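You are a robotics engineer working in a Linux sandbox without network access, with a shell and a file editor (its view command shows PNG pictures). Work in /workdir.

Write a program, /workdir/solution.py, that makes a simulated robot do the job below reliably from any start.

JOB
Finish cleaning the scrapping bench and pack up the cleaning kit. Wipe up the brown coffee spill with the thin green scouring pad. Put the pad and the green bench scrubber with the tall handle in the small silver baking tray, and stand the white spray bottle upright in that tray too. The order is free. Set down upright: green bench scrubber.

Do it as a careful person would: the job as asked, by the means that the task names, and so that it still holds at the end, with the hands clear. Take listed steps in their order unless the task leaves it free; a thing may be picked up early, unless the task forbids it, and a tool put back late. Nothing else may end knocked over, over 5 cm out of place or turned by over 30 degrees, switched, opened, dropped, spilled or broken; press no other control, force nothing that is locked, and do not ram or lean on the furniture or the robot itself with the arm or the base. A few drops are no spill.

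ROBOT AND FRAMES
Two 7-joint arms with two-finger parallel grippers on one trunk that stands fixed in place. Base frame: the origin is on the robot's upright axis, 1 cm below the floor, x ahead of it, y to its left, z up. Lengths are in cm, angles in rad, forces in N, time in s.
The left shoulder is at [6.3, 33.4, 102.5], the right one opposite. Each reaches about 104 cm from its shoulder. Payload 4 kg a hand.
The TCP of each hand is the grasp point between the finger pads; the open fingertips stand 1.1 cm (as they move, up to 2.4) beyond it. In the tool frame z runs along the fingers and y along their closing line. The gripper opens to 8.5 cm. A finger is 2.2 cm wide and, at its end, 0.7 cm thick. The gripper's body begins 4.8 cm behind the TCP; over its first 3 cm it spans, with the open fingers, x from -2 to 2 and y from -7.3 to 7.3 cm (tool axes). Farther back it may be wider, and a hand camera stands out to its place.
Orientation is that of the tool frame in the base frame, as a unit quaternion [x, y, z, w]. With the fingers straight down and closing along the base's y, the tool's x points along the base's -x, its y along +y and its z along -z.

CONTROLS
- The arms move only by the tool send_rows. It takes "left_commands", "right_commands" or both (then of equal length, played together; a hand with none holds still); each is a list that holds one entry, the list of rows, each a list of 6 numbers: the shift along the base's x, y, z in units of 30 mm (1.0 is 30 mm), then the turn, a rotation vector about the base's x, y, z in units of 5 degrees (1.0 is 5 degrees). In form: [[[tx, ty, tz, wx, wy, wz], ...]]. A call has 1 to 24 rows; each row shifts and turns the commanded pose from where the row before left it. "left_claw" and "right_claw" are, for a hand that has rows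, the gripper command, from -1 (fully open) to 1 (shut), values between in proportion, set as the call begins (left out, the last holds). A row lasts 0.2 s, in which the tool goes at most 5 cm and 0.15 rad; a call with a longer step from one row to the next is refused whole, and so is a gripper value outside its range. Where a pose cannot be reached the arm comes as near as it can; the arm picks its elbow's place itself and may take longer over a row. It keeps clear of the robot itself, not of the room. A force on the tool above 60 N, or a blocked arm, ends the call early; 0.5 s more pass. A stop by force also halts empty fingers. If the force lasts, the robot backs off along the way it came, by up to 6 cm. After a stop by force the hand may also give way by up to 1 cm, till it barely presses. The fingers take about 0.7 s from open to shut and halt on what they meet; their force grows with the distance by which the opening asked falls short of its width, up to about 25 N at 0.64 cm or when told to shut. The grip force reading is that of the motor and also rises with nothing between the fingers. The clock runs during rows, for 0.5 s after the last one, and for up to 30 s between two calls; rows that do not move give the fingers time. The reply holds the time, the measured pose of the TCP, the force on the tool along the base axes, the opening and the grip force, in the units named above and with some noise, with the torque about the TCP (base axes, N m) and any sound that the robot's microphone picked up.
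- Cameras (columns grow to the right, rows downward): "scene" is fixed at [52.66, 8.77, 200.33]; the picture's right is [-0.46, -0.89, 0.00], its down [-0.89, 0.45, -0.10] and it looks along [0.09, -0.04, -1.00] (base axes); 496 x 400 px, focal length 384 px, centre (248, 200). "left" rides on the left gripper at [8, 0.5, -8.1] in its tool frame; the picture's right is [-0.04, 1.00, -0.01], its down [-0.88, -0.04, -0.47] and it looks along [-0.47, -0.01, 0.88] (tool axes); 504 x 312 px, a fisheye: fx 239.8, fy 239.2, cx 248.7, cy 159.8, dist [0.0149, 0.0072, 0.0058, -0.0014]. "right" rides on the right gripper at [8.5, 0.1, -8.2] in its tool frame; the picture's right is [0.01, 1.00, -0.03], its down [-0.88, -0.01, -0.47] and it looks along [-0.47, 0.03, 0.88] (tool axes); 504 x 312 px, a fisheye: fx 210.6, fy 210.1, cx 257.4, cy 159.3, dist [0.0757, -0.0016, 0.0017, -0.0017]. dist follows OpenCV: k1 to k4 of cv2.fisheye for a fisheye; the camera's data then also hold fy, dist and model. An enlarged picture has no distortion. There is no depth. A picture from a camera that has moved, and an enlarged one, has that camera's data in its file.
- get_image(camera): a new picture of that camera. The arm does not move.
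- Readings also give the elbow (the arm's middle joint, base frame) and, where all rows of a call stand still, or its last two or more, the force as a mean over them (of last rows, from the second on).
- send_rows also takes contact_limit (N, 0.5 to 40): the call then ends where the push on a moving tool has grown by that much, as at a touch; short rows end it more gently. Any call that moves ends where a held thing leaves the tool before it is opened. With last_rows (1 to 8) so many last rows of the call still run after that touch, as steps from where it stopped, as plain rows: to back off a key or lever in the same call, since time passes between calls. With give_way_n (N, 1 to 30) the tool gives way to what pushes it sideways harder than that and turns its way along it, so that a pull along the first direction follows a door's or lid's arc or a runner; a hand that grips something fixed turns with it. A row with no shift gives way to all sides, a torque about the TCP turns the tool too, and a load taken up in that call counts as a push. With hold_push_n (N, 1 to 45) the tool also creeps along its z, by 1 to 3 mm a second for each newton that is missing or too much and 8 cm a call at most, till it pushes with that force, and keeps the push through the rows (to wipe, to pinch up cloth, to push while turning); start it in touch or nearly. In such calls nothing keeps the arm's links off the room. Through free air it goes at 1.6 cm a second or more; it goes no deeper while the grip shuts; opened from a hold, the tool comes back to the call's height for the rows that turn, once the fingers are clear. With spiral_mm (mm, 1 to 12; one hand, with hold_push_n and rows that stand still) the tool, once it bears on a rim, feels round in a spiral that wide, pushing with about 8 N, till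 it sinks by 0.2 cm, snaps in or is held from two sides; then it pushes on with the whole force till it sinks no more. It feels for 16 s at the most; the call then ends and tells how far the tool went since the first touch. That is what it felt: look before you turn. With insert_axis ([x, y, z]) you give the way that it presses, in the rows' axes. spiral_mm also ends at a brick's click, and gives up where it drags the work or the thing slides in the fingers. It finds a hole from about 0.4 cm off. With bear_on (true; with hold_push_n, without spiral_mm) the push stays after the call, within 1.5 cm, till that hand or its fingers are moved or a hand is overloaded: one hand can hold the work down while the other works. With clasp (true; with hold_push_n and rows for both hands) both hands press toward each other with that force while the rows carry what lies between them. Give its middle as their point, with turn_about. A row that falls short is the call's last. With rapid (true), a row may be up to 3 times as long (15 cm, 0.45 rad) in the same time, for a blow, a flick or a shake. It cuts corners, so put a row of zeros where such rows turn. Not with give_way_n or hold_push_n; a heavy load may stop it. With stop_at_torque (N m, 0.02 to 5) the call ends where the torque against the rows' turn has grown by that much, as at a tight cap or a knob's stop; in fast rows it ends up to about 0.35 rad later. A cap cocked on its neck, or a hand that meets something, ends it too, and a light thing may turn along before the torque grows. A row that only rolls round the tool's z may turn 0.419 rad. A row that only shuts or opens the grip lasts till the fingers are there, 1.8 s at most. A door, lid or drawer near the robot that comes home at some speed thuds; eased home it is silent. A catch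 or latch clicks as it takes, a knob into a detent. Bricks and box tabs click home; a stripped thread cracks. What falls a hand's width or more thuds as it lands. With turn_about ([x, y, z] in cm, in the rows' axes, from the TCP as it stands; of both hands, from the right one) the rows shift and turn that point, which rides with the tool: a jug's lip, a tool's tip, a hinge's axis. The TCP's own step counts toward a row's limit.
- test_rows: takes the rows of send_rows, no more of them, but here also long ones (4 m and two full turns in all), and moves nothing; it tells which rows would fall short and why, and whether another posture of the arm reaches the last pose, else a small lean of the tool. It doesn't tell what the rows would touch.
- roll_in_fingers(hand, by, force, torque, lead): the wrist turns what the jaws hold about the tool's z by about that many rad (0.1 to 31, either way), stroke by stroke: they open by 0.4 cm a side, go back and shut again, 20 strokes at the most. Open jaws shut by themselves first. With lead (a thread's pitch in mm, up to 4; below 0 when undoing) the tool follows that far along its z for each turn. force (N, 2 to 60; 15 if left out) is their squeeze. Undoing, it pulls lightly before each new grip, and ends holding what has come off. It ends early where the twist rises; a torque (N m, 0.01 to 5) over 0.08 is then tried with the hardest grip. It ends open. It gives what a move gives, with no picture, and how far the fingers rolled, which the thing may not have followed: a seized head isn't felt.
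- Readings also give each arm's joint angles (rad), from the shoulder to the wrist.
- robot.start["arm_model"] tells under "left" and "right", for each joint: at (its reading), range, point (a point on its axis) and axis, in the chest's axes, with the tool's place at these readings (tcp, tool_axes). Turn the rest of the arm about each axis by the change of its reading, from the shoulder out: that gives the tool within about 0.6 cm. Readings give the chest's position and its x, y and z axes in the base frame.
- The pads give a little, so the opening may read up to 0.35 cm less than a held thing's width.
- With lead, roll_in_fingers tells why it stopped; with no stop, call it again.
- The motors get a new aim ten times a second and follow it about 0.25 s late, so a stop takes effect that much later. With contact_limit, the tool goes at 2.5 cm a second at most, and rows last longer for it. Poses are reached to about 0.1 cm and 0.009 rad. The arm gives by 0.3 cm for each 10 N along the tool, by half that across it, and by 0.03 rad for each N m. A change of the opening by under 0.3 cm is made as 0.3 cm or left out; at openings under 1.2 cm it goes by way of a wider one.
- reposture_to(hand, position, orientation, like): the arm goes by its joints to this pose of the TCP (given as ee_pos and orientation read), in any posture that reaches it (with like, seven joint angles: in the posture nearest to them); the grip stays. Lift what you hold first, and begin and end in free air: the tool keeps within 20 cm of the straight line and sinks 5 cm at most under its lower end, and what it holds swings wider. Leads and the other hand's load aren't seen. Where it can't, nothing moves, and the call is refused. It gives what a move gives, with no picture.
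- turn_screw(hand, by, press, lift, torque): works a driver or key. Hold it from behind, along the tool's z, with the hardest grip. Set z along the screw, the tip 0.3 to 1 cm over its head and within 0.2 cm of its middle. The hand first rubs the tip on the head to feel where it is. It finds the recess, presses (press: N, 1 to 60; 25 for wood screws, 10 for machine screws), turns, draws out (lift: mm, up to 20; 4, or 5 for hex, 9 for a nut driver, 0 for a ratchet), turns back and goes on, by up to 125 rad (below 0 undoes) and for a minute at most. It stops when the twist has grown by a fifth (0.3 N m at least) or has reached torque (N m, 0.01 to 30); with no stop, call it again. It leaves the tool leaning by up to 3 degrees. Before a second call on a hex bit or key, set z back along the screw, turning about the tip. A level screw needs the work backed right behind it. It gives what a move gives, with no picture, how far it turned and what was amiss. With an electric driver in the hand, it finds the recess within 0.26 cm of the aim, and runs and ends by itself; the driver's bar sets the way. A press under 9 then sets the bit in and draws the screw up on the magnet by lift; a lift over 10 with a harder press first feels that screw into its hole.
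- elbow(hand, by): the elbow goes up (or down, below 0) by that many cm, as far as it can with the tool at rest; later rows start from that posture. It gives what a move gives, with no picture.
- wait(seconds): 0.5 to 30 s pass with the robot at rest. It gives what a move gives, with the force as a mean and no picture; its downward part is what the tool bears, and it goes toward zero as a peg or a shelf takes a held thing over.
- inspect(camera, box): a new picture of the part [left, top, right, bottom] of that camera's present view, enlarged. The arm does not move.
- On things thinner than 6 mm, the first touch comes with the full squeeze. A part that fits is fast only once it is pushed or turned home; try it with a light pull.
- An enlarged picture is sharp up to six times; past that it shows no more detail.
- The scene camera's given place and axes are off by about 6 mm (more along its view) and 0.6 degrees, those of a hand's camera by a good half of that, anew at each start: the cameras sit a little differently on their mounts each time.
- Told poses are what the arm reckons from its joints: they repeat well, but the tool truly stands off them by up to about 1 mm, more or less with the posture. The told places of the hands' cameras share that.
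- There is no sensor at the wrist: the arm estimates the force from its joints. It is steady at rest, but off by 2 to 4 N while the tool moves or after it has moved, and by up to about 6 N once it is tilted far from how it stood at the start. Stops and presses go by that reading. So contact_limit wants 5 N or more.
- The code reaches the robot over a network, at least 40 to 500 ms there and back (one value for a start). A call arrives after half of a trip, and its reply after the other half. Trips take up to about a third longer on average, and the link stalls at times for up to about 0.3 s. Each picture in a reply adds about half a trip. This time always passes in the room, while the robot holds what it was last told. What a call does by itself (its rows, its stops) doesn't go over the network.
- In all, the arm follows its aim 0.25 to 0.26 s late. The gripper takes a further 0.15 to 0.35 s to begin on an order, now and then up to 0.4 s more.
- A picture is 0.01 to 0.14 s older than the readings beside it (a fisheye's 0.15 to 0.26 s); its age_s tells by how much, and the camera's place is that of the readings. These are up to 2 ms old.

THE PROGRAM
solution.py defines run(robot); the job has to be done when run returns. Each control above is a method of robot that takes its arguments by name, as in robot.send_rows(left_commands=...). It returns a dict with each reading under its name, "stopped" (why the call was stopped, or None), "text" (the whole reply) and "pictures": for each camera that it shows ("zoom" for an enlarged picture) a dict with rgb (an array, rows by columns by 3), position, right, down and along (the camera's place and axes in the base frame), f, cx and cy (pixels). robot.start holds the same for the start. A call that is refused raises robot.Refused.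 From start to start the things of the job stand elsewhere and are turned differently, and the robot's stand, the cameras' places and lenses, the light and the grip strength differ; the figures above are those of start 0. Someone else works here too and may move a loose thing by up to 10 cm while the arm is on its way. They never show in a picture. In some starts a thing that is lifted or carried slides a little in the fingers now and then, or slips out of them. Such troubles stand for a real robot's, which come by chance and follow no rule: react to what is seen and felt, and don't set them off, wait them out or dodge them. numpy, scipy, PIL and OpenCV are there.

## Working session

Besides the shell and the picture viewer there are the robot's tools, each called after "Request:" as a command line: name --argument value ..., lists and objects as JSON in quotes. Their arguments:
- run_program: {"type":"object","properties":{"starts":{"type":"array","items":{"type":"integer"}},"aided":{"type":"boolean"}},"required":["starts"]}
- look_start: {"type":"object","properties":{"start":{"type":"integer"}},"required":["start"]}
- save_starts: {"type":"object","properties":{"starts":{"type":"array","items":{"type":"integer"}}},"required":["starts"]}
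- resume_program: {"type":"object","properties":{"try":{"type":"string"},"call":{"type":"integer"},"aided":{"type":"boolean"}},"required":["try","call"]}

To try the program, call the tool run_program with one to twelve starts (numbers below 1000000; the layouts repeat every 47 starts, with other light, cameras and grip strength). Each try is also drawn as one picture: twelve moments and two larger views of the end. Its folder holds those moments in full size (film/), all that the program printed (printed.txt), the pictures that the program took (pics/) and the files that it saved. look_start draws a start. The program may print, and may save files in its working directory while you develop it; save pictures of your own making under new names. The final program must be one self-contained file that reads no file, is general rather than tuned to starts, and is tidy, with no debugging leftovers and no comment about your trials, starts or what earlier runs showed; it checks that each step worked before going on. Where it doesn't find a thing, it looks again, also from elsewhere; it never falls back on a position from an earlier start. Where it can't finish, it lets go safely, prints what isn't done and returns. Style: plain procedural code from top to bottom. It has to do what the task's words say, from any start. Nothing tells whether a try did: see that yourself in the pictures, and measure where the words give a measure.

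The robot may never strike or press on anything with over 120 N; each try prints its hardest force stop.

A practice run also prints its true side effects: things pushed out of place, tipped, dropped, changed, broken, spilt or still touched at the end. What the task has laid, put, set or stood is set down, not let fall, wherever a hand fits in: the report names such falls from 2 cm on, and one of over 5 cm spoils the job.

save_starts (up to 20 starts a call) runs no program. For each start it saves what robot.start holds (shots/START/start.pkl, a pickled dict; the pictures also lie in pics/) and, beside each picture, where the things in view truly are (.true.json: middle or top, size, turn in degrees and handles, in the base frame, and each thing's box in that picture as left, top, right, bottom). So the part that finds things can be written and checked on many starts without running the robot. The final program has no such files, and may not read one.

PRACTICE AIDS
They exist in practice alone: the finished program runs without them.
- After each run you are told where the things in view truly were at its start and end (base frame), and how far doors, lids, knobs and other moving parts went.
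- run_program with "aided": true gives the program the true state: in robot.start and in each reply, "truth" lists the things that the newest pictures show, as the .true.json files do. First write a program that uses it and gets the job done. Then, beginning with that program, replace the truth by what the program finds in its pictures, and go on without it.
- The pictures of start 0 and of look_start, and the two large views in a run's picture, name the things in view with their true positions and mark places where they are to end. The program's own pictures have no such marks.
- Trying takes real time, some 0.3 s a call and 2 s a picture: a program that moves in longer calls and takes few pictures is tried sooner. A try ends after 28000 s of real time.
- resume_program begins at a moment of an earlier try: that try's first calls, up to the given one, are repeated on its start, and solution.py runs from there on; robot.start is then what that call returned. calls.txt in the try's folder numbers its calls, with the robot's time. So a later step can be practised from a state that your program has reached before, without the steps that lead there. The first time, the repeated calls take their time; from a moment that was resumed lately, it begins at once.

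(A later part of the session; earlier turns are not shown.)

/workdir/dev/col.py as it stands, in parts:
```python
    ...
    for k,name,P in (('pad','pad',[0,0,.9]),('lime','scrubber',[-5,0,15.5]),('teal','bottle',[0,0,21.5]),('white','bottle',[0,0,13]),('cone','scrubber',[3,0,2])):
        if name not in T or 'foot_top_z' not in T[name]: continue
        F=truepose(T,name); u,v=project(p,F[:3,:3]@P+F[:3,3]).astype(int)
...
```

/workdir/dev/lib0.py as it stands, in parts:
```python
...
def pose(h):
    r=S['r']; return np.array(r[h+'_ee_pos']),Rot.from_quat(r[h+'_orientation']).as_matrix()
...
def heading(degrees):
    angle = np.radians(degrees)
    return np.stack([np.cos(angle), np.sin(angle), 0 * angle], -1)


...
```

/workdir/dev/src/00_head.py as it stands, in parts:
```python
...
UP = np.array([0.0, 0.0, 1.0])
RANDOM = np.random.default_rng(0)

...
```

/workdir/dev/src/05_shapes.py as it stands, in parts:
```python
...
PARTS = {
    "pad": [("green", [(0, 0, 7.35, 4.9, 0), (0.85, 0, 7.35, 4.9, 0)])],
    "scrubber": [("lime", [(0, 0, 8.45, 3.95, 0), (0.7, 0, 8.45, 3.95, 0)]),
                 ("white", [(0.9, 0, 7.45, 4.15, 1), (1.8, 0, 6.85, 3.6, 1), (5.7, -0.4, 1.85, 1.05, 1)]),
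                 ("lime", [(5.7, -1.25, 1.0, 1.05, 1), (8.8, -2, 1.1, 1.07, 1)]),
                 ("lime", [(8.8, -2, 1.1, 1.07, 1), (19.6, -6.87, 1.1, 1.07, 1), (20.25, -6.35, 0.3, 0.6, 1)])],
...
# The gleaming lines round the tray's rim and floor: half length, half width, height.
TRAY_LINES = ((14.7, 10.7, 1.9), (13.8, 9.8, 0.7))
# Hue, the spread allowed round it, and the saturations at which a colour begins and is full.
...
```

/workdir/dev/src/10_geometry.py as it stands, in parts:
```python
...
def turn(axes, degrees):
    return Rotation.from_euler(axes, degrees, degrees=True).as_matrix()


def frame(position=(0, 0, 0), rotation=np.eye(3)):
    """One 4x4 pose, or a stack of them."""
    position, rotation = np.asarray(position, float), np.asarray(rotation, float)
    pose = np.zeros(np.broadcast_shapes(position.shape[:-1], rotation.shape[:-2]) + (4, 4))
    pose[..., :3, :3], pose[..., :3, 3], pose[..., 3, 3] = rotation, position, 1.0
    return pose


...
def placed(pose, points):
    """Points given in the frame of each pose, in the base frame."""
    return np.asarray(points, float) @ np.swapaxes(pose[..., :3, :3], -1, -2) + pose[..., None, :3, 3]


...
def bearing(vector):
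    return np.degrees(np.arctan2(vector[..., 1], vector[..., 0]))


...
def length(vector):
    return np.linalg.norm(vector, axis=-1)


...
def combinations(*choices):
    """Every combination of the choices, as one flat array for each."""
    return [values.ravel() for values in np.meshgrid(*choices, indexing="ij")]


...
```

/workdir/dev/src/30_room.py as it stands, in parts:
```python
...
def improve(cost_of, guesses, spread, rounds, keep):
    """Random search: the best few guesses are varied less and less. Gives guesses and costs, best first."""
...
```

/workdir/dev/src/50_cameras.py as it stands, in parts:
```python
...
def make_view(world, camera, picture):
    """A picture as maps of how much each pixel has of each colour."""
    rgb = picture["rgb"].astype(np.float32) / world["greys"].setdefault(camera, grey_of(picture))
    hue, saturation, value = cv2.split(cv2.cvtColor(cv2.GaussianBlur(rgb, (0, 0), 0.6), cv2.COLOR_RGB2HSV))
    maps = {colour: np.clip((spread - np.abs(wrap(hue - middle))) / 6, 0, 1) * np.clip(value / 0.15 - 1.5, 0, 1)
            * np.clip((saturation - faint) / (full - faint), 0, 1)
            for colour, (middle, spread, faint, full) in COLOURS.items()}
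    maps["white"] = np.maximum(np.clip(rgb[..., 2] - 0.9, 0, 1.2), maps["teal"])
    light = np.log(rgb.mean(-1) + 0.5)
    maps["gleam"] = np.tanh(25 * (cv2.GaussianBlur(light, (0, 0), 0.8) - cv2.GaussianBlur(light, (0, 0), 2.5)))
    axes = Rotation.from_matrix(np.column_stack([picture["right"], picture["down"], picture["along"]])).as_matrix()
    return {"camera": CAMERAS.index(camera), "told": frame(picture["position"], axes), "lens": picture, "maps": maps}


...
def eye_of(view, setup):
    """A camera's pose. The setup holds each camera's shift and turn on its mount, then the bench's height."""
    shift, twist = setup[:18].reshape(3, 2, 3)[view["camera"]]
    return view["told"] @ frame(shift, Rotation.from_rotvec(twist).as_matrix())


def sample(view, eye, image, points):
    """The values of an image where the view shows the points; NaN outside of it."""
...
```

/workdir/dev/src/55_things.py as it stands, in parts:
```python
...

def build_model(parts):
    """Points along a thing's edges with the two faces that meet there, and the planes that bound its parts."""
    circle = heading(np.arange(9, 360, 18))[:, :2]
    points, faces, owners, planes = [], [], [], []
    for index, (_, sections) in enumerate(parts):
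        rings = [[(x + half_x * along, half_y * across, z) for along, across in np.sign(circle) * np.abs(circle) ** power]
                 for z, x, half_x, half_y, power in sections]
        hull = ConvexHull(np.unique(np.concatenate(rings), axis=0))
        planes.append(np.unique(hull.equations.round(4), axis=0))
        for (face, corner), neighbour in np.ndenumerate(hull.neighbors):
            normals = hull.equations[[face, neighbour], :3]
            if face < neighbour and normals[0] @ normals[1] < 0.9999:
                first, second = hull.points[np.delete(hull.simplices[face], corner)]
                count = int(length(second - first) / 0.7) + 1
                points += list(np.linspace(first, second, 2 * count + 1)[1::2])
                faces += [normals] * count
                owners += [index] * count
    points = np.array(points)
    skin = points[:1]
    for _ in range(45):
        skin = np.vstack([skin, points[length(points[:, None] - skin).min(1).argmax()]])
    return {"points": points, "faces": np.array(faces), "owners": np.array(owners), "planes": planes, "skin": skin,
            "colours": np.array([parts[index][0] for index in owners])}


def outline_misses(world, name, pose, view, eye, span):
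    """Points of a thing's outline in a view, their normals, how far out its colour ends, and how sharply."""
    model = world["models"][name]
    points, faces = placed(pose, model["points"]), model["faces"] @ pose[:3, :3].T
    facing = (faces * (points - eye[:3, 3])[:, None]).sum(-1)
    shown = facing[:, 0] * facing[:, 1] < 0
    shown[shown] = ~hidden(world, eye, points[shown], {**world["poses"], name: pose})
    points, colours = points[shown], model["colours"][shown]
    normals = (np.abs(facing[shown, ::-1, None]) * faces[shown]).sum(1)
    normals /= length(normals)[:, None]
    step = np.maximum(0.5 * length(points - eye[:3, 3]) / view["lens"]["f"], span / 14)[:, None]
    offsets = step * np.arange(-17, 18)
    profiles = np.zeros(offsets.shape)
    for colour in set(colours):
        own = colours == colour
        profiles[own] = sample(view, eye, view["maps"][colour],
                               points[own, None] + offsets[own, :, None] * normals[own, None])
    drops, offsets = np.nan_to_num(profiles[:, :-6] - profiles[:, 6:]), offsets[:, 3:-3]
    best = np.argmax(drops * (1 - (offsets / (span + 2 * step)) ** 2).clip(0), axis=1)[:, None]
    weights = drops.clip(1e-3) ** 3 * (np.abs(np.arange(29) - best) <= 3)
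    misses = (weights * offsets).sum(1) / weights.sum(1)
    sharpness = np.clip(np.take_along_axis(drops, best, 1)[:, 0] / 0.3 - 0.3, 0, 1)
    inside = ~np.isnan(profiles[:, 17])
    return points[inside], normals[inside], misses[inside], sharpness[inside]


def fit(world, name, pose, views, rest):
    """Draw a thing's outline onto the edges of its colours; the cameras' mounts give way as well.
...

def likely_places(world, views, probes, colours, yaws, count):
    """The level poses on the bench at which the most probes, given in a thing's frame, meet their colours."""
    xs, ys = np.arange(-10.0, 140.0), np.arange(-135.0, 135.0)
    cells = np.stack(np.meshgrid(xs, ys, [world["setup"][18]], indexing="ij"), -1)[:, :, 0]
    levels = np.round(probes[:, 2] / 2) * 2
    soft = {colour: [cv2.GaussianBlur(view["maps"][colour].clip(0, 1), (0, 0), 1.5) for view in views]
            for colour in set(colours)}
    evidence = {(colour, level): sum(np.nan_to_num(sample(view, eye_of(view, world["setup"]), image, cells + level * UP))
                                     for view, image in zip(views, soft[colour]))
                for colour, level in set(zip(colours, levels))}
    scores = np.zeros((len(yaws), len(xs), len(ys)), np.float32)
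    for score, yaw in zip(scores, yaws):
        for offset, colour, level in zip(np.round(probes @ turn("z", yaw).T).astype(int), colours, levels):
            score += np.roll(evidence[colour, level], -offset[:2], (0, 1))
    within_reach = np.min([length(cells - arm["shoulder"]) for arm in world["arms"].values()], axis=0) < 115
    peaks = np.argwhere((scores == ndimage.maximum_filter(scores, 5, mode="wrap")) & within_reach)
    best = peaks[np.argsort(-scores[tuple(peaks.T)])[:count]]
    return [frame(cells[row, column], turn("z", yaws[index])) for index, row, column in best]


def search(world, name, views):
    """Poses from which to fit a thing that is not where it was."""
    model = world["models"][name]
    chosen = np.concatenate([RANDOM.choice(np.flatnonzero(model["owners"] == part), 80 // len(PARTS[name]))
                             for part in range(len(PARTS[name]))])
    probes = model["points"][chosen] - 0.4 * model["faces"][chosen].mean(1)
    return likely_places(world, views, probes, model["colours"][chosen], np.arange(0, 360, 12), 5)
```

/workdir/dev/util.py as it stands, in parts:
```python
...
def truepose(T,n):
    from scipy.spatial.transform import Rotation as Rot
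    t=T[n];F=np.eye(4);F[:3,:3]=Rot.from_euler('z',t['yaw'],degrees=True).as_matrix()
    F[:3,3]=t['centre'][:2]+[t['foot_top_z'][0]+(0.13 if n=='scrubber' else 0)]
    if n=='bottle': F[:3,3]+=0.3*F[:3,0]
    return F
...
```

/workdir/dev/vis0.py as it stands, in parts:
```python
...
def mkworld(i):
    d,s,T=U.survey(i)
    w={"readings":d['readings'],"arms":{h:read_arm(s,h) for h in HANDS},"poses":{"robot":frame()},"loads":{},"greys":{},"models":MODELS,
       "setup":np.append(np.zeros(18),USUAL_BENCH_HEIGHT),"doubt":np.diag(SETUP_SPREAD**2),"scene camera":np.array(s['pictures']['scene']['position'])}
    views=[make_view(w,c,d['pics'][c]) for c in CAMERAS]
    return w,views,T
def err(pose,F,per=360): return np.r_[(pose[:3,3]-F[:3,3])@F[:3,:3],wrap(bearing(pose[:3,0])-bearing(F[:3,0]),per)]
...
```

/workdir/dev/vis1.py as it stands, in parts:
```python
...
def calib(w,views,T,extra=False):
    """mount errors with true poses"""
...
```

View /workdir/dev/m0.png

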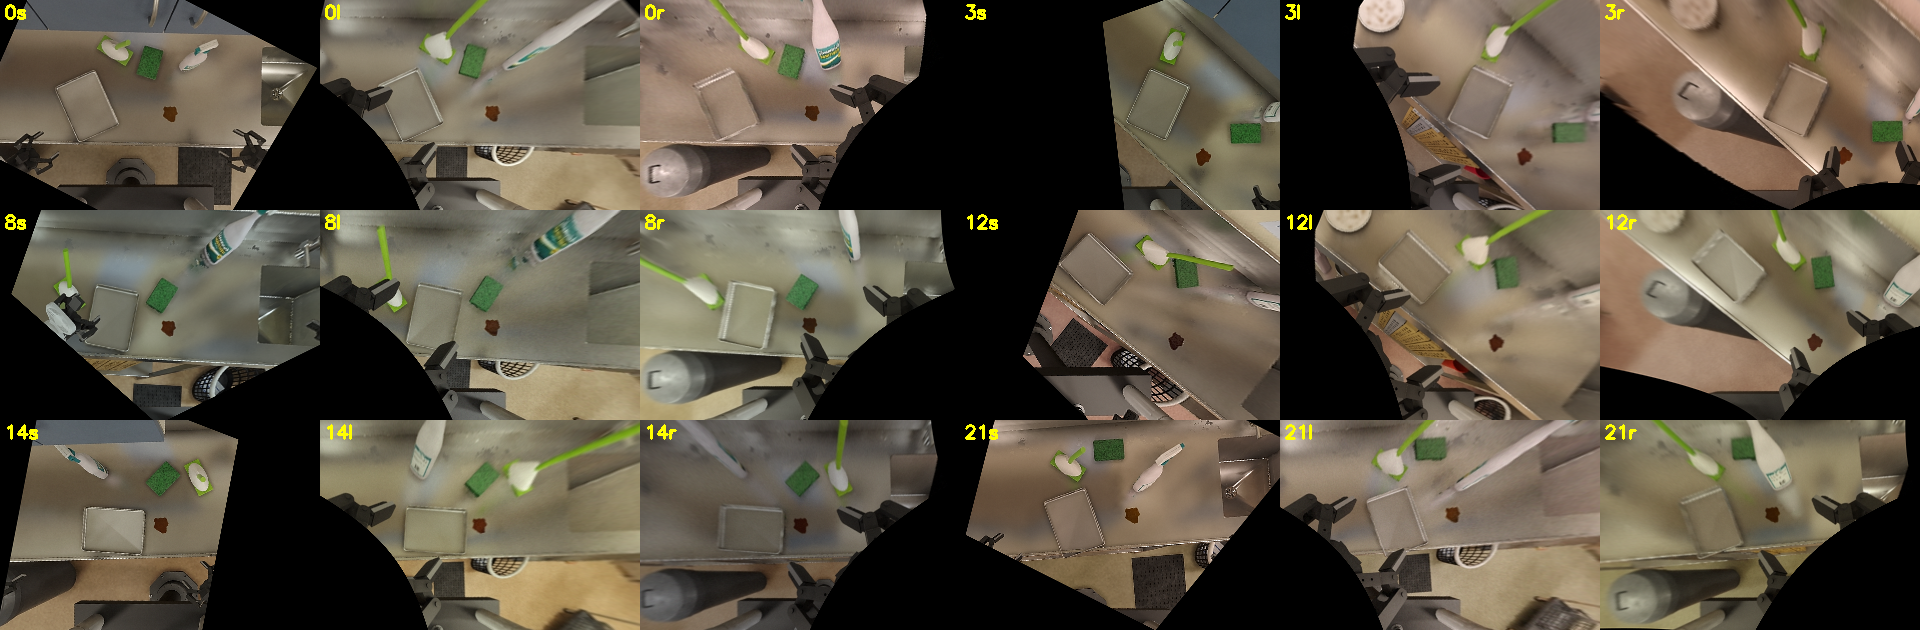

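```bash
cd /workdir/dev && python - <<'EOF'
p='/workdir/dev/src/55_things.py'; s=open(p).read()
s=s.replace('''def build_model(parts):''','''def spread_out(points, count):
    """So many of the points, as far apart as they can be."""
    chosen = points[:1]
    while len(chosen) < count:
        chosen = np.vstack([chosen, points[length(points[:, None] - chosen).min(1).argmax()]])
    return chosen


def build_model(parts):''')
s=s.replace('''    points, faces, owners, planes = [], [], [], []
    for index, (_, sections) in enumerate(parts):''','''    model = {key: [] for key in ("points", "faces", "colours", "probes", "probe colours")}
    planes = []
    for colour, sections in parts:''')
s=s.replace('''        for (face, corner), neighbour in np.ndenumerate(hull.neighbors):''','''        points = []
        for (face, corner), neighbour in np.ndenumerate(hull.neighbors):''')
a=s.index('                faces += [normals] * count'); b=s.index('def outline_misses')
s=s[:a]+'''                model["faces"] += [normals] * count
        probes = 0.85 * spread_out(np.array(points), 48 // len(parts)) + 0.15 * hull.points.mean(0)
        model["points"] += points
        model["colours"] += [colour] * len(points)
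        model["probes"] += list(probes)
        model["probe colours"] += [colour] * len(probes)
    model = {key: np.array(values) for key, values in model.items()}
    return {**model, "planes": planes, "skin": spread_out(model["points"], 45)}


'''+s[b:]
s=s.replace("levels = np.round(probes[:, 2] / 2) * 2","levels = np.round(probes[:, 2])")
a=s.index('def search(')
s=s[:a]+'''def search(world, name, views):
    """Poses from which to fit a thing that is not where it was."""
    model = world["models"][name]
    return likely_places(world, views, model["probes"], model["probe colours"], np.arange(0, 360, 12), 6)


def on_bench(world, spots, rest=0.0):
    """Level poses from rows of x, y and yaw."""
    spots = np.asarray(spots, float)
    return frame(spots * (1, 1, 0) + (world["setup"][18] + rest) * UP, turn("z", spots[..., 2:]))


def spot_of(pose):
    return np.stack([pose[..., 0, 3], pose[..., 1, 3], bearing(pose[..., :3, 0])], -1)


def gleam_on(world, views, spots, lines):
    """How well the points of some lines gleam, for each spot at which their owner may lie."""
    points = placed(on_bench(world, spots), lines)
    return sum(np.nan_to_num(sample(view, eye_of(view, world["setup"]), view["maps"]["gleam"], points)).mean(-1)
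               for view in views)


def tray_lines():
    side = np.linspace(-0.9, 0.9, 16)
    square = np.vstack([np.column_stack(combinations(*pair, 1.0)) for pair in ((side, (-1, 1)), ((-1, 1), side))])
    return np.vstack([square * size for size in TRAY_LINES])

'''
open(p,'w').write(s)
p='/workdir/dev/src/10_geometry.py'; s=open(p).read()
s=s.replace('''    return Rotation.from_euler(axes, degrees, degrees=True).as_matrix()''','''    """The rotation matrix, or a stack of them, for one angle about each of the named axes."""
    degrees = np.atleast_1d(degrees)
    matrices = Rotation.from_euler(axes, degrees.reshape(-1, len(axes)), degrees=True).as_matrix()
    return matrices.reshape(degrees.shape[:-1] + (3, 3))''')
open(p,'w').write(s)
EOF
cat > vis2.py <<'EOF'
from vis0 import *
import pickle
out={}
for i in U.SURV:
    w,views,T=mkworld(i); line=f'{i:2d}'
    for n in ('scrubber','pad','bottle'):
        fs=[fit(w,n,p,views,0.0) for p in search(w,n,views)]; k=int(np.argmax([f['match'] for f in fs])); f=fs[k]
        w['poses'][n]=f['pose']; w['setup']=f['setup']; w['doubt']=f['doubt']
        line+=' %s k%d %.2f %s'%(n[:3],k,f['match'],err(f['pose'],U.truepose(T,n),180 if n=='pad' else 360).round(1))
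    print(line); out[i]=(w['poses'],w['setup'],w['doubt'])
pickle.dump(out,open('calib.pkl','wb'))
EOF
python vis2.py
cat > vis3.py <<'EOF'
from vis0 import *
import pickle
C=pickle.load(open('calib.pkl','rb')); L=tray_lines()
for i in U.SURV:
    w,views,T=mkworld(i); w['poses'],w['setup'],w['doubt']=C[i]; t=time.time(); line=f'{i:2d}'
    for vs in (views,views[:1],views[1:2]):
        c=spot_of(np.array(likely_places(w,vs,L[:64],['gleam']*64,np.arange(0,180,4),6)))
        g,cost=improve(lambda s:-gleam_on(w,vs,s,L),np.repeat(c,8,0),(0.8,0.8,2),20,48)
        g,cost=improve(lambda s:-gleam_on(w,vs,s,L),g,(0.8,0.8,2),12,4)
        line+=' | %s %.2f k%d'%(err(on_bench(w,g[0]),U.truepose(T,'tray'),180).round(1)[[0,1,3]],-cost[0],np.argmin(length((c-g[0])[:,:2])))
    print(line,'%.1f'%(time.time()-t))
EOF
python vis3.py
```

```text
 0 scr k0 0.66 [ 0.4 -0.1 -0.4 -0.3] pad k1 0.81 [-0.2 -0.3 -0.5 -0.3] bot k0 0.64 [-0.2  0.5 -0.5 -0.2]
 1 scr k0 0.65 [-0.1  0.1  0.1  1.1] pad k0 0.78 [ 0.1  0.  -0.1  0.6] bot k0 0.64 [ 0.1 -0.1 -0.3 -0.6]
 3 scr k0 0.67 [-0.1 -0.1  0.2 -0.3] pad k0 0.72 [-0.4 -0.   0.2 -0.2] bot k0 0.51 [-0.2  0.1 -0.1 -0.3]
 8 scr k0 0.67 [0.2 0.  0.2 0.4] pad k1 0.83 [ 0.2 -0.1  0.2  0.2] bot k2 0.57 [-0.1 -0.4  0.1 -0.1]
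 9 scr k0 0.63 [-0.2 -0.5  0.1  0.1] pad k1 0.77 [ 0.3 -0.4 -0.   0.2] bot k0 0.45 [ 0.7 -0.2  0.   1.2]
10 scr k0 0.67 [-0.2  0.3  0.4  0.3] pad k1 0.81 [-0.5 -0.1  0.5 -0.1] bot k1 0.47 [ 0.1 -0.7  0.4  0.2]
12 scr k0 0.66 [ 0.  -0.3 -0.2 -0.6] pad k0 0.66 [-0.4  0.2 -0.2  0.3] bot k2 0.50 [ 0.1 -0.5 -0.3  1.6]
14 scr k0 0.69 [ 0.1  0.  -0.2 -0. ] pad k0 0.76 [ 0.1 -0.1 -0.3 -0.1] bot k0 0.55 [ 0.1 -0.3 -0.3  0.4]
16 scr k0 0.64 [ 0.3  0.4 -0.6 -0.3] pad k0 0.73 [-0.   0.6 -0.7  0.1] bot k0 0.43 [-0.8  0.2 -0.3 -0.2]
19 scr k0 0.65 [-0.1  0.1 -0.1 -0.2] pad k1 0.78 [ 0.1 -0.2 -0.2 -0.5] bot k0 0.64 [-0.2 -0.  -0.2 -0.5]
21 scr k0 0.62 [-0.1 -0.   0.1  0.1] pad k0 0.57 [ 0.2  0.   0.1 -0.4] bot k0 0.68 [-0.3 -0.2 -0.1  0.6]
28 scr k0 0.64 [-0.1 -0.   0.6  0. ] pad k1 0.67 [-0.2  0.1  0.6  0.5] bot k0 0.63 [-0.1  0.3  0.3  0.8]
 0 | [0.8 0.3 0.8] 0.57 k0 | [-50.7 -41.1  63.9] 0.46 k1 | [ -70.3 -131.4   62.1] 0.58 k0 0.4
 1 | [ 0.8 -0.5 -0.7] 0.64 k0 | [-24.5  59.7  16.8] 0.34 k2 | [-129.1   97.6  -38.8] 0.58 k0 0.4
 3 | [ 1.  -0.2  0. ] 0.57 k0 | [ 10.2  90.4 -12.1] 0.29 k2 | [-50.1  76.4  36.1] 0.37 k2 0.4
 8 | [-0.1  0.1  0.8] 0.83 k0 | [ 27.7  30.8 -79.2] 0.32 k1 | [-13.  137.  -83.9] 0.57 k1 0.4
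 9 | [-0.6  0.7 -0.3] 0.77 k0 | [-0.6  0.7 -0.3] 0.36 k0 | [-12.  149.4   5.2] 0.59 k0 0.4
10 | [-0.3 -0.4  0.4] 0.95 k0 | [-0.3 -0.4  0.3] 0.53 k0 | [-97.5 -94.4 -30.1] 0.45 k2 0.4
12 | [  0.5 -21.2   2. ] 0.55 k4 | [ 21.9 -27.9   5. ] 0.39 k0 | [ 97.3 -22.9   5.1] 0.36 k2 0.4
14 | [ 0.   0.5 -0.2] 0.88 k0 | [-0.1  0.5 -0.2] 0.36 k0 | [128.   13.1 -88.3] 0.53 k2 0.4
16 | [ 0.5 -0.5 -0.3] 0.66 k0 | [ 41.7  21.9 -46.9] 0.26 k3 | [ 78.7 -53.   52.3] 0.35 k3 0.4
19 | [-0.3 -0.1  0.5] 0.76 k0 | [-0.4 -0.1  0.5] 0.38 k1 | [36.9  6.3 50.6] 0.50 k2 0.4
21 | [ 36.3  28.  -15.7] 0.57 k3 | [38.1 31.5 74.6] 0.45 k1 | [ 35.2 131.8 -20.8] 0.57 k1 0.4
28 | [-0.9  0.2  0.1] 1.02 k0 | [-0.8  0.2  0.1] 0.37 k0 | [   7.9 -136.6    3.4] 0.53 k1 0.4
```

```bash
cd /workdir/dev && cat > vis4.py <<'EOF'
from vis1 import *
rows=[]
for i in U.SURV:
    w,views,T=mkworld(i); s,_=calib(w,views,T); F=U.truepose(T,'tray'); row=[]
    for v in views[:2]:
        eye=eye_of(v,s); e=placed(np.linalg.inv(F),[eye[:3,3]])[0]; sides=[]
        for ax,h,o in ((0,15,9),(1,11,13)):
            for sg in (-1,1):
                t,a=np.meshgrid(np.arange(-4,3,.05),np.linspace(-o,o,40)); P=np.zeros(t.shape+(3,)); P[...,ax]=sg*(h+t);P[...,1-ax]=a;P[...,2]=1.9
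                im=np.nanmedian(sample(v,eye,v['lens']['rgb'].mean(-1),placed(F,P.reshape(-1,3))).reshape(t.shape),0); im=np.nan_to_num(im)
                im=np.tile(np.clip(128+400*np.log((im+1)/(np.median(im)+1)),0,255).astype(np.uint8),(40,1)); im=cv2.cvtColor(im,cv2.COLOR_GRAY2BGR); im[:8,80]=(0,0,255); im[:,0]=(0,255,0)
                sl=(sg*e[ax]-h)/e[2]; cv2.putText(im,'%.1f'%sl,(2,36),0,.4,(0,255,255)); sides.append((sl,im))
        row+= [m for _,m in sorted(sides,key=lambda x:x[0])]
    rows.append(np.hstack(row))
cv2.imwrite('m0.png',np.vstack(rows))
EOF
python vis4.py 2>&1 | tail -3
```

```text
(no output)
```

View /workdir/dev/m0.png

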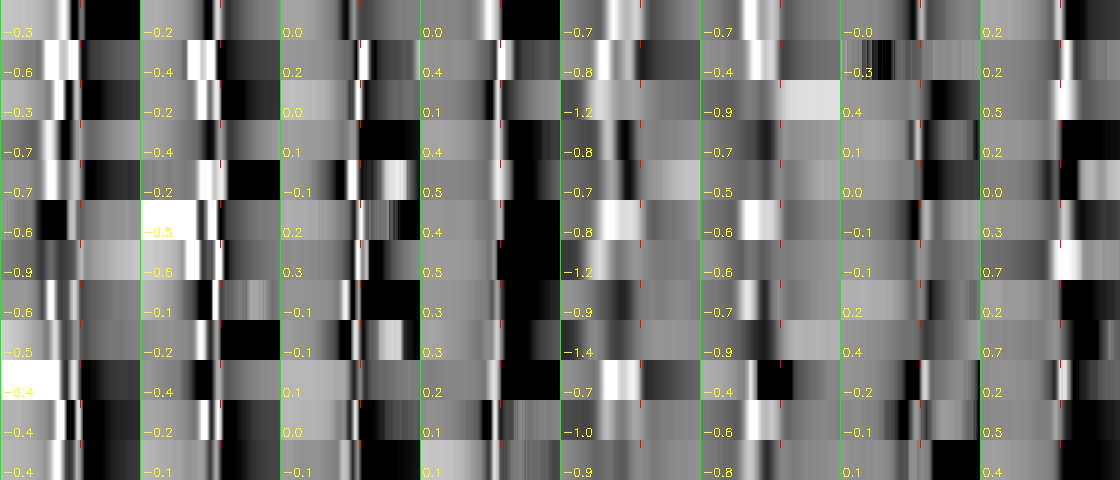

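```bash
cd /workdir/dev && python - <<'EOF'
p='/workdir/dev/src/55_things.py'; s=open(p).read()
a=s.index('def likely_places(')
s=s[:a]+'''def on_bench(world, spots, rest=0.0):
    """Level poses from spots, which are rows of x, y and yaw."""
    spots = np.asarray(spots, float)
    return frame(spots * (1, 1, 0) + (world["setup"][18] + rest) * UP, turn("z", spots[..., 2:]))


def spot_of(pose):
    return np.stack([pose[..., 0, 3], pose[..., 1, 3], bearing(pose[..., :3, 0])], -1)


def from_above(world, view, image, height):
    """An image as it falls on the grid, at a height over the bench."""
    return sample(view, eye_of(view, world["setup"]), image, GRID + (world["setup"][18] + height) * UP)


def gathered(fields, offsets):
    """For each cell of the grid, the mean of the fields at their offsets from it."""
    return sum(np.roll(field, -offset[:2], (0, 1))
               for field, offset in zip(fields, np.round(offsets).astype(int))) / len(offsets)


def best_spots(world, scores, yaws, count):
    """The spots on the bench and within reach at which scores by yaw and grid cell peak."""
    allowed = np.min([length(GRID - arm["shoulder"] * (1, 1, 0)) for arm in world["arms"].values()], axis=0) < 115
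    if "bench" in world["poses"]:
        allowed &= np.abs(placed(np.linalg.inv(world["poses"]["bench"]), GRID)[..., 0] - 28) < 31
    peaks = np.argwhere((scores == ndimage.maximum_filter(scores, 5, mode="wrap")) & allowed)
    index, row, column = peaks[np.argsort(-scores[tuple(peaks.T)])[:count]].T
    return GRID[row, column] + yaws[index, None] * UP


def likely_poses(world, name, views):
    """The poses at which most of a thing's probes meet their colours."""
    probes, colours = world["models"][name]["probes"], world["models"][name]["probe colours"]
    layers = list(zip(colours, np.round(probes[:, 2])))
    fields = {(colour, height): sum(np.nan_to_num(from_above(world, view, view["maps"][colour].clip(0, 1), height))
                                    for view in views) for colour, height in set(layers)}
    fields = [cv2.GaussianBlur(fields[layer], (0, 0), 0.6) for layer in layers]
    yaws = np.arange(0, 360, 12)
    scores = np.array([gathered(fields, probes @ turn("z", yaw).T) for yaw in yaws])
    return on_bench(world, best_spots(world, scores, yaws, 6))

'''
open(p,'w').write(s)
open('/workdir/dev/src/57_lines.py','w').write('''
# ---------------------------------------------------------------- finding the bench, the tray and the spill

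def grain(world, views, height):
    """How clearly an edge runs through each grid cell: a complex number with twice the bearing of its normal."""
    total = 0
    for view in views:
        light = from_above(world, view, cv2.GaussianBlur(view["maps"]["light"], (0, 0), 1.2), height)
        slope = (cv2.Scharr(light, -1, 0, 1) + 1j * cv2.Scharr(light, -1, 1, 0)) / 32
        total = total + np.nan_to_num(slope) ** 2 / (np.nan_to_num(np.abs(slope)) ** 2 + 0.015 ** 2)
    return ndimage.gaussian_filter(total, 0.7)


def onto_gleam(world, views, spot, lines, spread):
    """The spot nearby from which the points of some lines fall on the gleaming edges of the steel."""
    def dullness(spots):
        points = placed(on_bench(world, spots), lines)
        return -sum(np.nan_to_num(sample(view, eye_of(view, world["setup"]), view["maps"]["gleam"], points)).mean(-1)
                    for view in views)

    return on_bench(world, improve(dullness, np.tile(spot, (80, 1)), spread, rounds=12, keep=10)[0][0])


def find_edge(world, views):
    """The bench's frame: on the longest straight edge between the robot and the things."""
    things = np.array([world["poses"][name][:3, 3] * (1, 1, 0) for name in PARTS if name in world["poses"]])
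    yaw, back = combinations(np.arange(-90.0, 91.0), np.arange(10.0, 56.0, 0.5))
    spots = things.mean(0) - back[:, None] * heading(yaw) + yaw[:, None] * UP
    depths = ((things[:, None] - spots) * heading(yaw)).sum(-1)
    spots = spots[(depths.min(0) > 0) & (depths.max(0) < 62) & ((spots * heading(yaw)).sum(-1) > 20)]
    along = np.arange(-60.0, 61.0, 2.0)
    cells = placed(on_bench(world, spots), np.column_stack(combinations(0.6, along, 0.0))) - GRID[0, 0]
    edges = ndimage.map_coordinates(grain(world, views, 0.0), np.moveaxis(cells[..., :2], -1, 0), order=1)
    best = np.argmax((edges.mean(1) * np.exp(-2j * np.radians(spots[:, 2]))).real)
    return onto_gleam(world, views, spots[best], np.column_stack(combinations(EDGE_LINES, along, 0.0)), (0.4, 0.4, 0.4))


def find_tray(world, views):
    """The tray's pose, and how clearly the faintest of its four sides shows."""
    side = np.linspace(-0.9, 0.9, 16)
    sides = np.array([np.column_stack(combinations(*ends, 1.0)) for ends in ((-1, side), (1, side), (side, -1), (side, 1))])
    edges, yaws, scores = grain(world, views, 1.3), np.arange(0, 180, 4), []
    for yaw in yaws:
        across = (edges * np.exp(-2j * np.radians(yaw))).real.astype(np.float32)
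        shown = [gathered([sign * across] * len(side), points * TRAY_LINES[0] @ turn("z", yaw).T)
                 for sign, points in zip((1, 1, -1, -1), sides)]
        scores.append(np.prod(np.clip(shown, 0.02, None), axis=0) ** 0.25)
    scores = np.array(scores)
    spot = best_spots(world, scores, yaws, 12)
    world["dbg"] = [scores[int(s[2]) // 4, int(s[0] - GRID[0, 0, 0]), int(s[1] - GRID[0, 0, 1])] for s in spot[:4]]
    lines = np.vstack([sides.reshape(-1, 3) * size for size in TRAY_LINES])
    return onto_gleam(world, views, spot[0], lines, (0.6, 0.6, 1.5))

''')
p='/workdir/dev/src/05_shapes.py'; s=open(p).read()
s=s.replace("TRAY_LINES = ((14.7, 10.7, 1.9), (13.8, 9.8, 0.7))","TRAY_LINES = np.array([(14.87, 10.87, 1.7), (14.45, 10.45, 0.65)])\nEDGE_LINES = (0.1, 1.15)")
open(p,'w').write(s)
p='/workdir/dev/src/00_head.py'; s=open(p).read()
s=s.replace("RANDOM = np","GRID = np.stack(np.meshgrid(np.arange(-10.0, 140.0), np.arange(-135.0, 135.0), 0.0, indexing=\"ij\"), -1)[:, :, 0]\nRANDOM = np")
open(p,'w').write(s)
p='/workdir/dev/src/50_cameras.py'; s=open(p).read()
s=s.replace("    light = np.log(","    light = maps[\"light\"] = np.log(")
open(p,'w').write(s)
EOF
cat > vis3.py <<'EOF'
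from vis1 import *
import pickle
C=pickle.load(open('calib.pkl','rb')); rows=[]
for i in U.SURV:
    w,views,T=mkworld(i); w['poses'],w['setup'],w['doubt']=C[i]; t=time.time(); line=f'{i:2d}'
    w['setup']=calib(w,views,T)[0]; w['setup'][18]=T['tray']['foot_top_z'][0]
    B=w['poses']['bench']=find_edge(w,views); line+=' edge %.1f %5.1f'%(B[:3,3]@B[:3,0],bearing(B[:3,0]))
    for vs in (views,views[:1],views[1:2],views[2:]):
        p=find_tray(w,vs)
        line+=' | %s %s'%(err(p,U.truepose(T,'tray'),180).round(1)[[0,1,3]],np.array(w['dbg'][:2]))
    print(line,'%.1f'%(time.time()-t)); row=[]
    for v in views:
      for y0,y1 in ((10,45),(-35,0)):
        eye=eye_of(v,w['setup']); t,a=np.meshgrid(np.arange(-5,5,.05),np.linspace(y0,y1,60)); P=np.stack([t,a,0*t],-1)
        im=np.nan_to_num(np.nanmedian(sample(v,eye,v['lens']['rgb'].mean(-1),placed(B,P.reshape(-1,3))).reshape(t.shape),0))
        im=np.tile(np.clip(128+200*np.log((im+1)/(im[-20]+1)),0,255).astype(np.uint8),(40,1)); im=cv2.cvtColor(im,cv2.COLOR_GRAY2BGR); im[:8,100]=(0,0,255); im[:,0]=(0,255,0)
        e=placed(np.linalg.inv(B),[eye[:3,3]])[0]; cv2.putText(im,'%.1f'%(e[0]/e[2]),(2,36),0,.4,(0,255,255)); row.append(im)
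    rows.append(np.hstack(row))
cv2.imwrite('m0.png',np.vstack(rows))
EOF
python vis3.py 2>&1 | grep -v Warn | tail -14
```

```text
 0 edge 42.4  -0.4 | [-0.1  0.1  0.2] [1.53 0.75] | [-0.4  0.1  0.2] [0.66 0.38] | [-0.1  0.   0.2] [0.45 0.4 ] | [0.2 0.7 0.6] [0.52 0.48] 0.8
 1 edge 42.7  -2.3 | [0.2 0.4 0.2] [1.33 0.71] | [0.2 0.3 0.1] [0.54 0.37] | [-14.5  14.1  28.2] [0.39 0.32] | [ 1.2 -0.2 -0.6] [0.62 0.52] 0.8
 3 edge 45.2 -42.4 | [ 0.1 -0.1  0.5] [1.75 0.8 ] | [-2.4 -0.1  0.3] [0.59 0.4 ] | [ 0.   0.3 -0.6] [0.6 0.4] | [0.3 3.8 0.2] [0.67 0.64] 0.7
 8 edge 41.1  -3.9 | [0.  0.2 0.8] [1.57 0.64] | [-1.5 -3.4  0.9] [0.5 0.3] | [ 0.1  0.1 -0.1] [0.48 0.43] | [ 0.5 -0.1  0.9] [0.63 0.39] 0.7
 9 edge 42.2  -0.2 | [-2.7 -0.   0.1] [1.57 0.93] | [-2.8 -0.   0.3] [0.7  0.33] | [-1.9  1.3  0.4] [0.45 0.36] | [ 0.1 -0.4  0.6] [0.61 0.48] 0.8
10 edge 45.6  -3.9 | [-0.3  0.3  0.6] [1.69 0.96] | [-0.3 -2.4  0.6] [0.62 0.41] | [-0.7  0.2  0.4] [0.53 0.38] | [0.2 0.6 0.7] [0.59 0.55] 0.8
12 edge 44.7 -38.7 | [ 0.3  0.  -0.3] [1.68 0.65] | [ 0.3  0.  -0.2] [0.73 0.47] | [3.  0.1 0.3] [0.41 0.38] | [-0.5 -0.6  1.3] [0.64 0.38] 0.8
14 edge 45.7   1.3 | [0.1 2.  0.6] [1.79 0.86] | [0.1 2.2 0. ] [0.7  0.25] | [ 0.2 -1.7 -0.2] [0.56 0.42] | [2.7 0.  1.1] [0.59 0.57] 0.7
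16 edge 46.1 -42.3 | [-0.  -0.1 -0.1] [1.84 0.78] | [-0.1 -0.1 -0.1] [0.72 0.42] | [-2.2 -2.5  2.8] [0.63 0.31] | [-0. -0. -0.] [0.61 0.44] 0.7
19 edge 43.7   0.7 | [-0.8 -0.3  0.5] [1.83 0.64] | [-0.8 -0.2  0.5] [0.68 0.34] | [ 1.2 -0.3  0.7] [0.6  0.29] | [-0.5 -0.7  0.4] [0.65 0.45] 0.8
21 edge 50.0   4.8 | [-0.   0.1  0.1] [1.49 0.71] | [-2.8  0.1 -0.1] [0.62 0.34] | [ 0.2  0.2 -0.1] [0.55 0.42] | [ 2.1  4.4 -3.3] [0.54 0.51] 0.8
28 edge 44.1   5.4 | [-0.1 -0.1 -0.3] [1.69 0.69] | [0.  0.  0.3] [0.76 0.34] | [  2.   28.8 -85.8] [0.4  0.36] | [-0.4  0.  -0.8] [0.67 0.47] 1.0
```

```bash
cd /workdir/dev && cat > vis5.py <<'EOF'
from vis1 import *
D=[]
for i in U.SURV:
    w,views,T=mkworld(i); s=calib(w,views,T)[0]; D.append(([(v,eye_of(v,s)) for v in views],U.truepose(T,'tray')))
ts=np.arange(-6,6.01,.1)
def prof(v,eye,F,ax,sg,z):
    h,o=((15,9.5),(11,13.5))[ax]; t,a=np.meshgrid(ts,np.linspace(-o,o,24)); P=np.zeros(t.shape+(3,)); P[...,ax]=sg*(h+t);P[...,1-ax]=a;P[...,2]=z
    return sample(v,eye,cv2.GaussianBlur(v['maps']['light'],(0,0),.6),placed(F,P.reshape(-1,3))).reshape(t.shape)
PR=[[[[{z:prof(v,e,F,ax,sg,z) for z in (1.7,.5)} for sg in (-1,1)] for ax in (0,1)] for v,e in vs] for vs,F in D]
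sh=np.arange(-15,16)
def at(p,z,o): return p[z][:,60+int(round(o*10))+sh]
th=lambda x,k=20: np.nan_to_num(np.tanh(k*x))
feats={
'drop.2':lambda p:th(at(p,1.7,-.1)-at(p,1.7,.3)),
'drop.3':lambda p:th(at(p,1.7,-.2)-at(p,1.7,.4),10),
'drop k5':lambda p:th(at(p,1.7,-.1)-at(p,1.7,.3),5),
'ridge':lambda p:th(at(p,1.7,-.1)-at(p,1.7,.3))+th(at(p,1.7,-.1)-at(p,1.7,-.5)),
'ridge k10':lambda p:th(at(p,1.7,-.1)-at(p,1.7,.3),10)+th(at(p,1.7,-.1)-at(p,1.7,-.5),10),
'ridge+':lambda p:th(at(p,1.7,-.1)-at(p,1.7,.3),10).clip(0)+th(at(p,1.7,-.1)-at(p,1.7,-.5),10).clip(0),
'drop-out':lambda p:th(at(p,1.7,-.1)-at(p,1.7,.3),10)-abs(th(at(p,1.7,.5)-at(p,1.7,.9),10)),
'ridge+-out':lambda p:th(at(p,1.7,-.1)-at(p,1.7,.3),10).clip(0)+th(at(p,1.7,-.1)-at(p,1.7,-.5),10).clip(0)-abs(th(at(p,1.7,.6)-at(p,1.7,1.1),10)),
'drop+fil':lambda p:th(at(p,1.7,-.1)-at(p,1.7,.3),10).clip(0)+.5*abs(th(at(p,.5,-1)-at(p,.5,-.6),10)),
}
for k,f in feats.items():
    S=np.array([[[f(p[0]).mean(0)[::-1]+f(p[1]).mean(0) for p in v] for v in d] for d in PR]); o='%-12s'%k
    for name,sel in (('all',[0,1,2]),('s',[0]),('l',[1]),('sr',[0,2]),('lr',[1,2])):
        e=sh[S[:,sel].sum(1).argmax(-1)]*.1; o+=' | %s rms %.2f max %.1f n>.55 %d'%(name,np.sqrt((e**2).mean()),abs(e).max(),(abs(e)>.55).sum())
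    print(o)
EOF
python vis5.py
```

```text
drop.2       | all rms 0.24 max 1.0 n>.55 1 | s rms 0.13 max 0.3 n>.55 0 | l rms 0.73 max 1.5 n>.55 8 | sr rms 0.13 max 0.3 n>.55 0 | lr rms 0.53 max 1.5 n>.55 4
drop.3       | all rms 0.31 max 1.0 n>.55 2 | s rms 0.16 max 0.4 n>.55 0 | l rms 0.62 max 1.5 n>.55 6 | sr rms 0.14 max 0.4 n>.55 0 | lr rms 0.54 max 1.5 n>.55 4
drop k5      | all rms 0.25 max 1.0 n>.55 1 | s rms 0.13 max 0.3 n>.55 0 | l rms 0.61 max 1.5 n>.55 6 | sr rms 0.13 max 0.3 n>.55 0 | lr rms 0.45 max 1.5 n>.55 3
ridge        | all rms 0.15 max 0.3 n>.55 0 | s rms 0.16 max 0.3 n>.55 0 | l rms 0.63 max 1.4 n>.55 5 | sr rms 0.16 max 0.3 n>.55 0 | lr rms 0.36 max 1.2 n>.55 2
ridge k10    | all rms 0.15 max 0.3 n>.55 0 | s rms 0.16 max 0.3 n>.55 0 | l rms 0.62 max 1.4 n>.55 5 | sr rms 0.14 max 0.3 n>.55 0 | lr rms 0.36 max 1.2 n>.55 2
ridge+       | all rms 0.14 max 0.3 n>.55 0 | s rms 0.15 max 0.3 n>.55 0 | l rms 0.55 max 1.4 n>.55 4 | sr rms 0.14 max 0.3 n>.55 0 | lr rms 0.37 max 1.2 n>.55 2
drop-out     | all rms 0.26 max 1.1 n>.55 1 | s rms 0.15 max 0.3 n>.55 0 | l rms 0.72 max 1.5 n>.55 8 | sr rms 0.26 max 1.1 n>.55 1 | lr rms 0.81 max 1.5 n>.55 9
ridge+-out   | all rms 0.14 max 0.3 n>.55 0 | s rms 0.15 max 0.3 n>.55 0 | l rms 0.50 max 1.3 n>.55 3 | sr rms 0.14 max 0.3 n>.55 0 | lr rms 0.44 max 1.5 n>.55 2
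drop+fil     | all rms 0.12 max 0.3 n>.55 0 | s rms 0.14 max 0.3 n>.55 0 | l rms 0.35 max 0.9 n>.55 3 | sr rms 0.13 max 0.3 n>.55 0 | lr rms 0.27 max 1.0 n>.55 1
```

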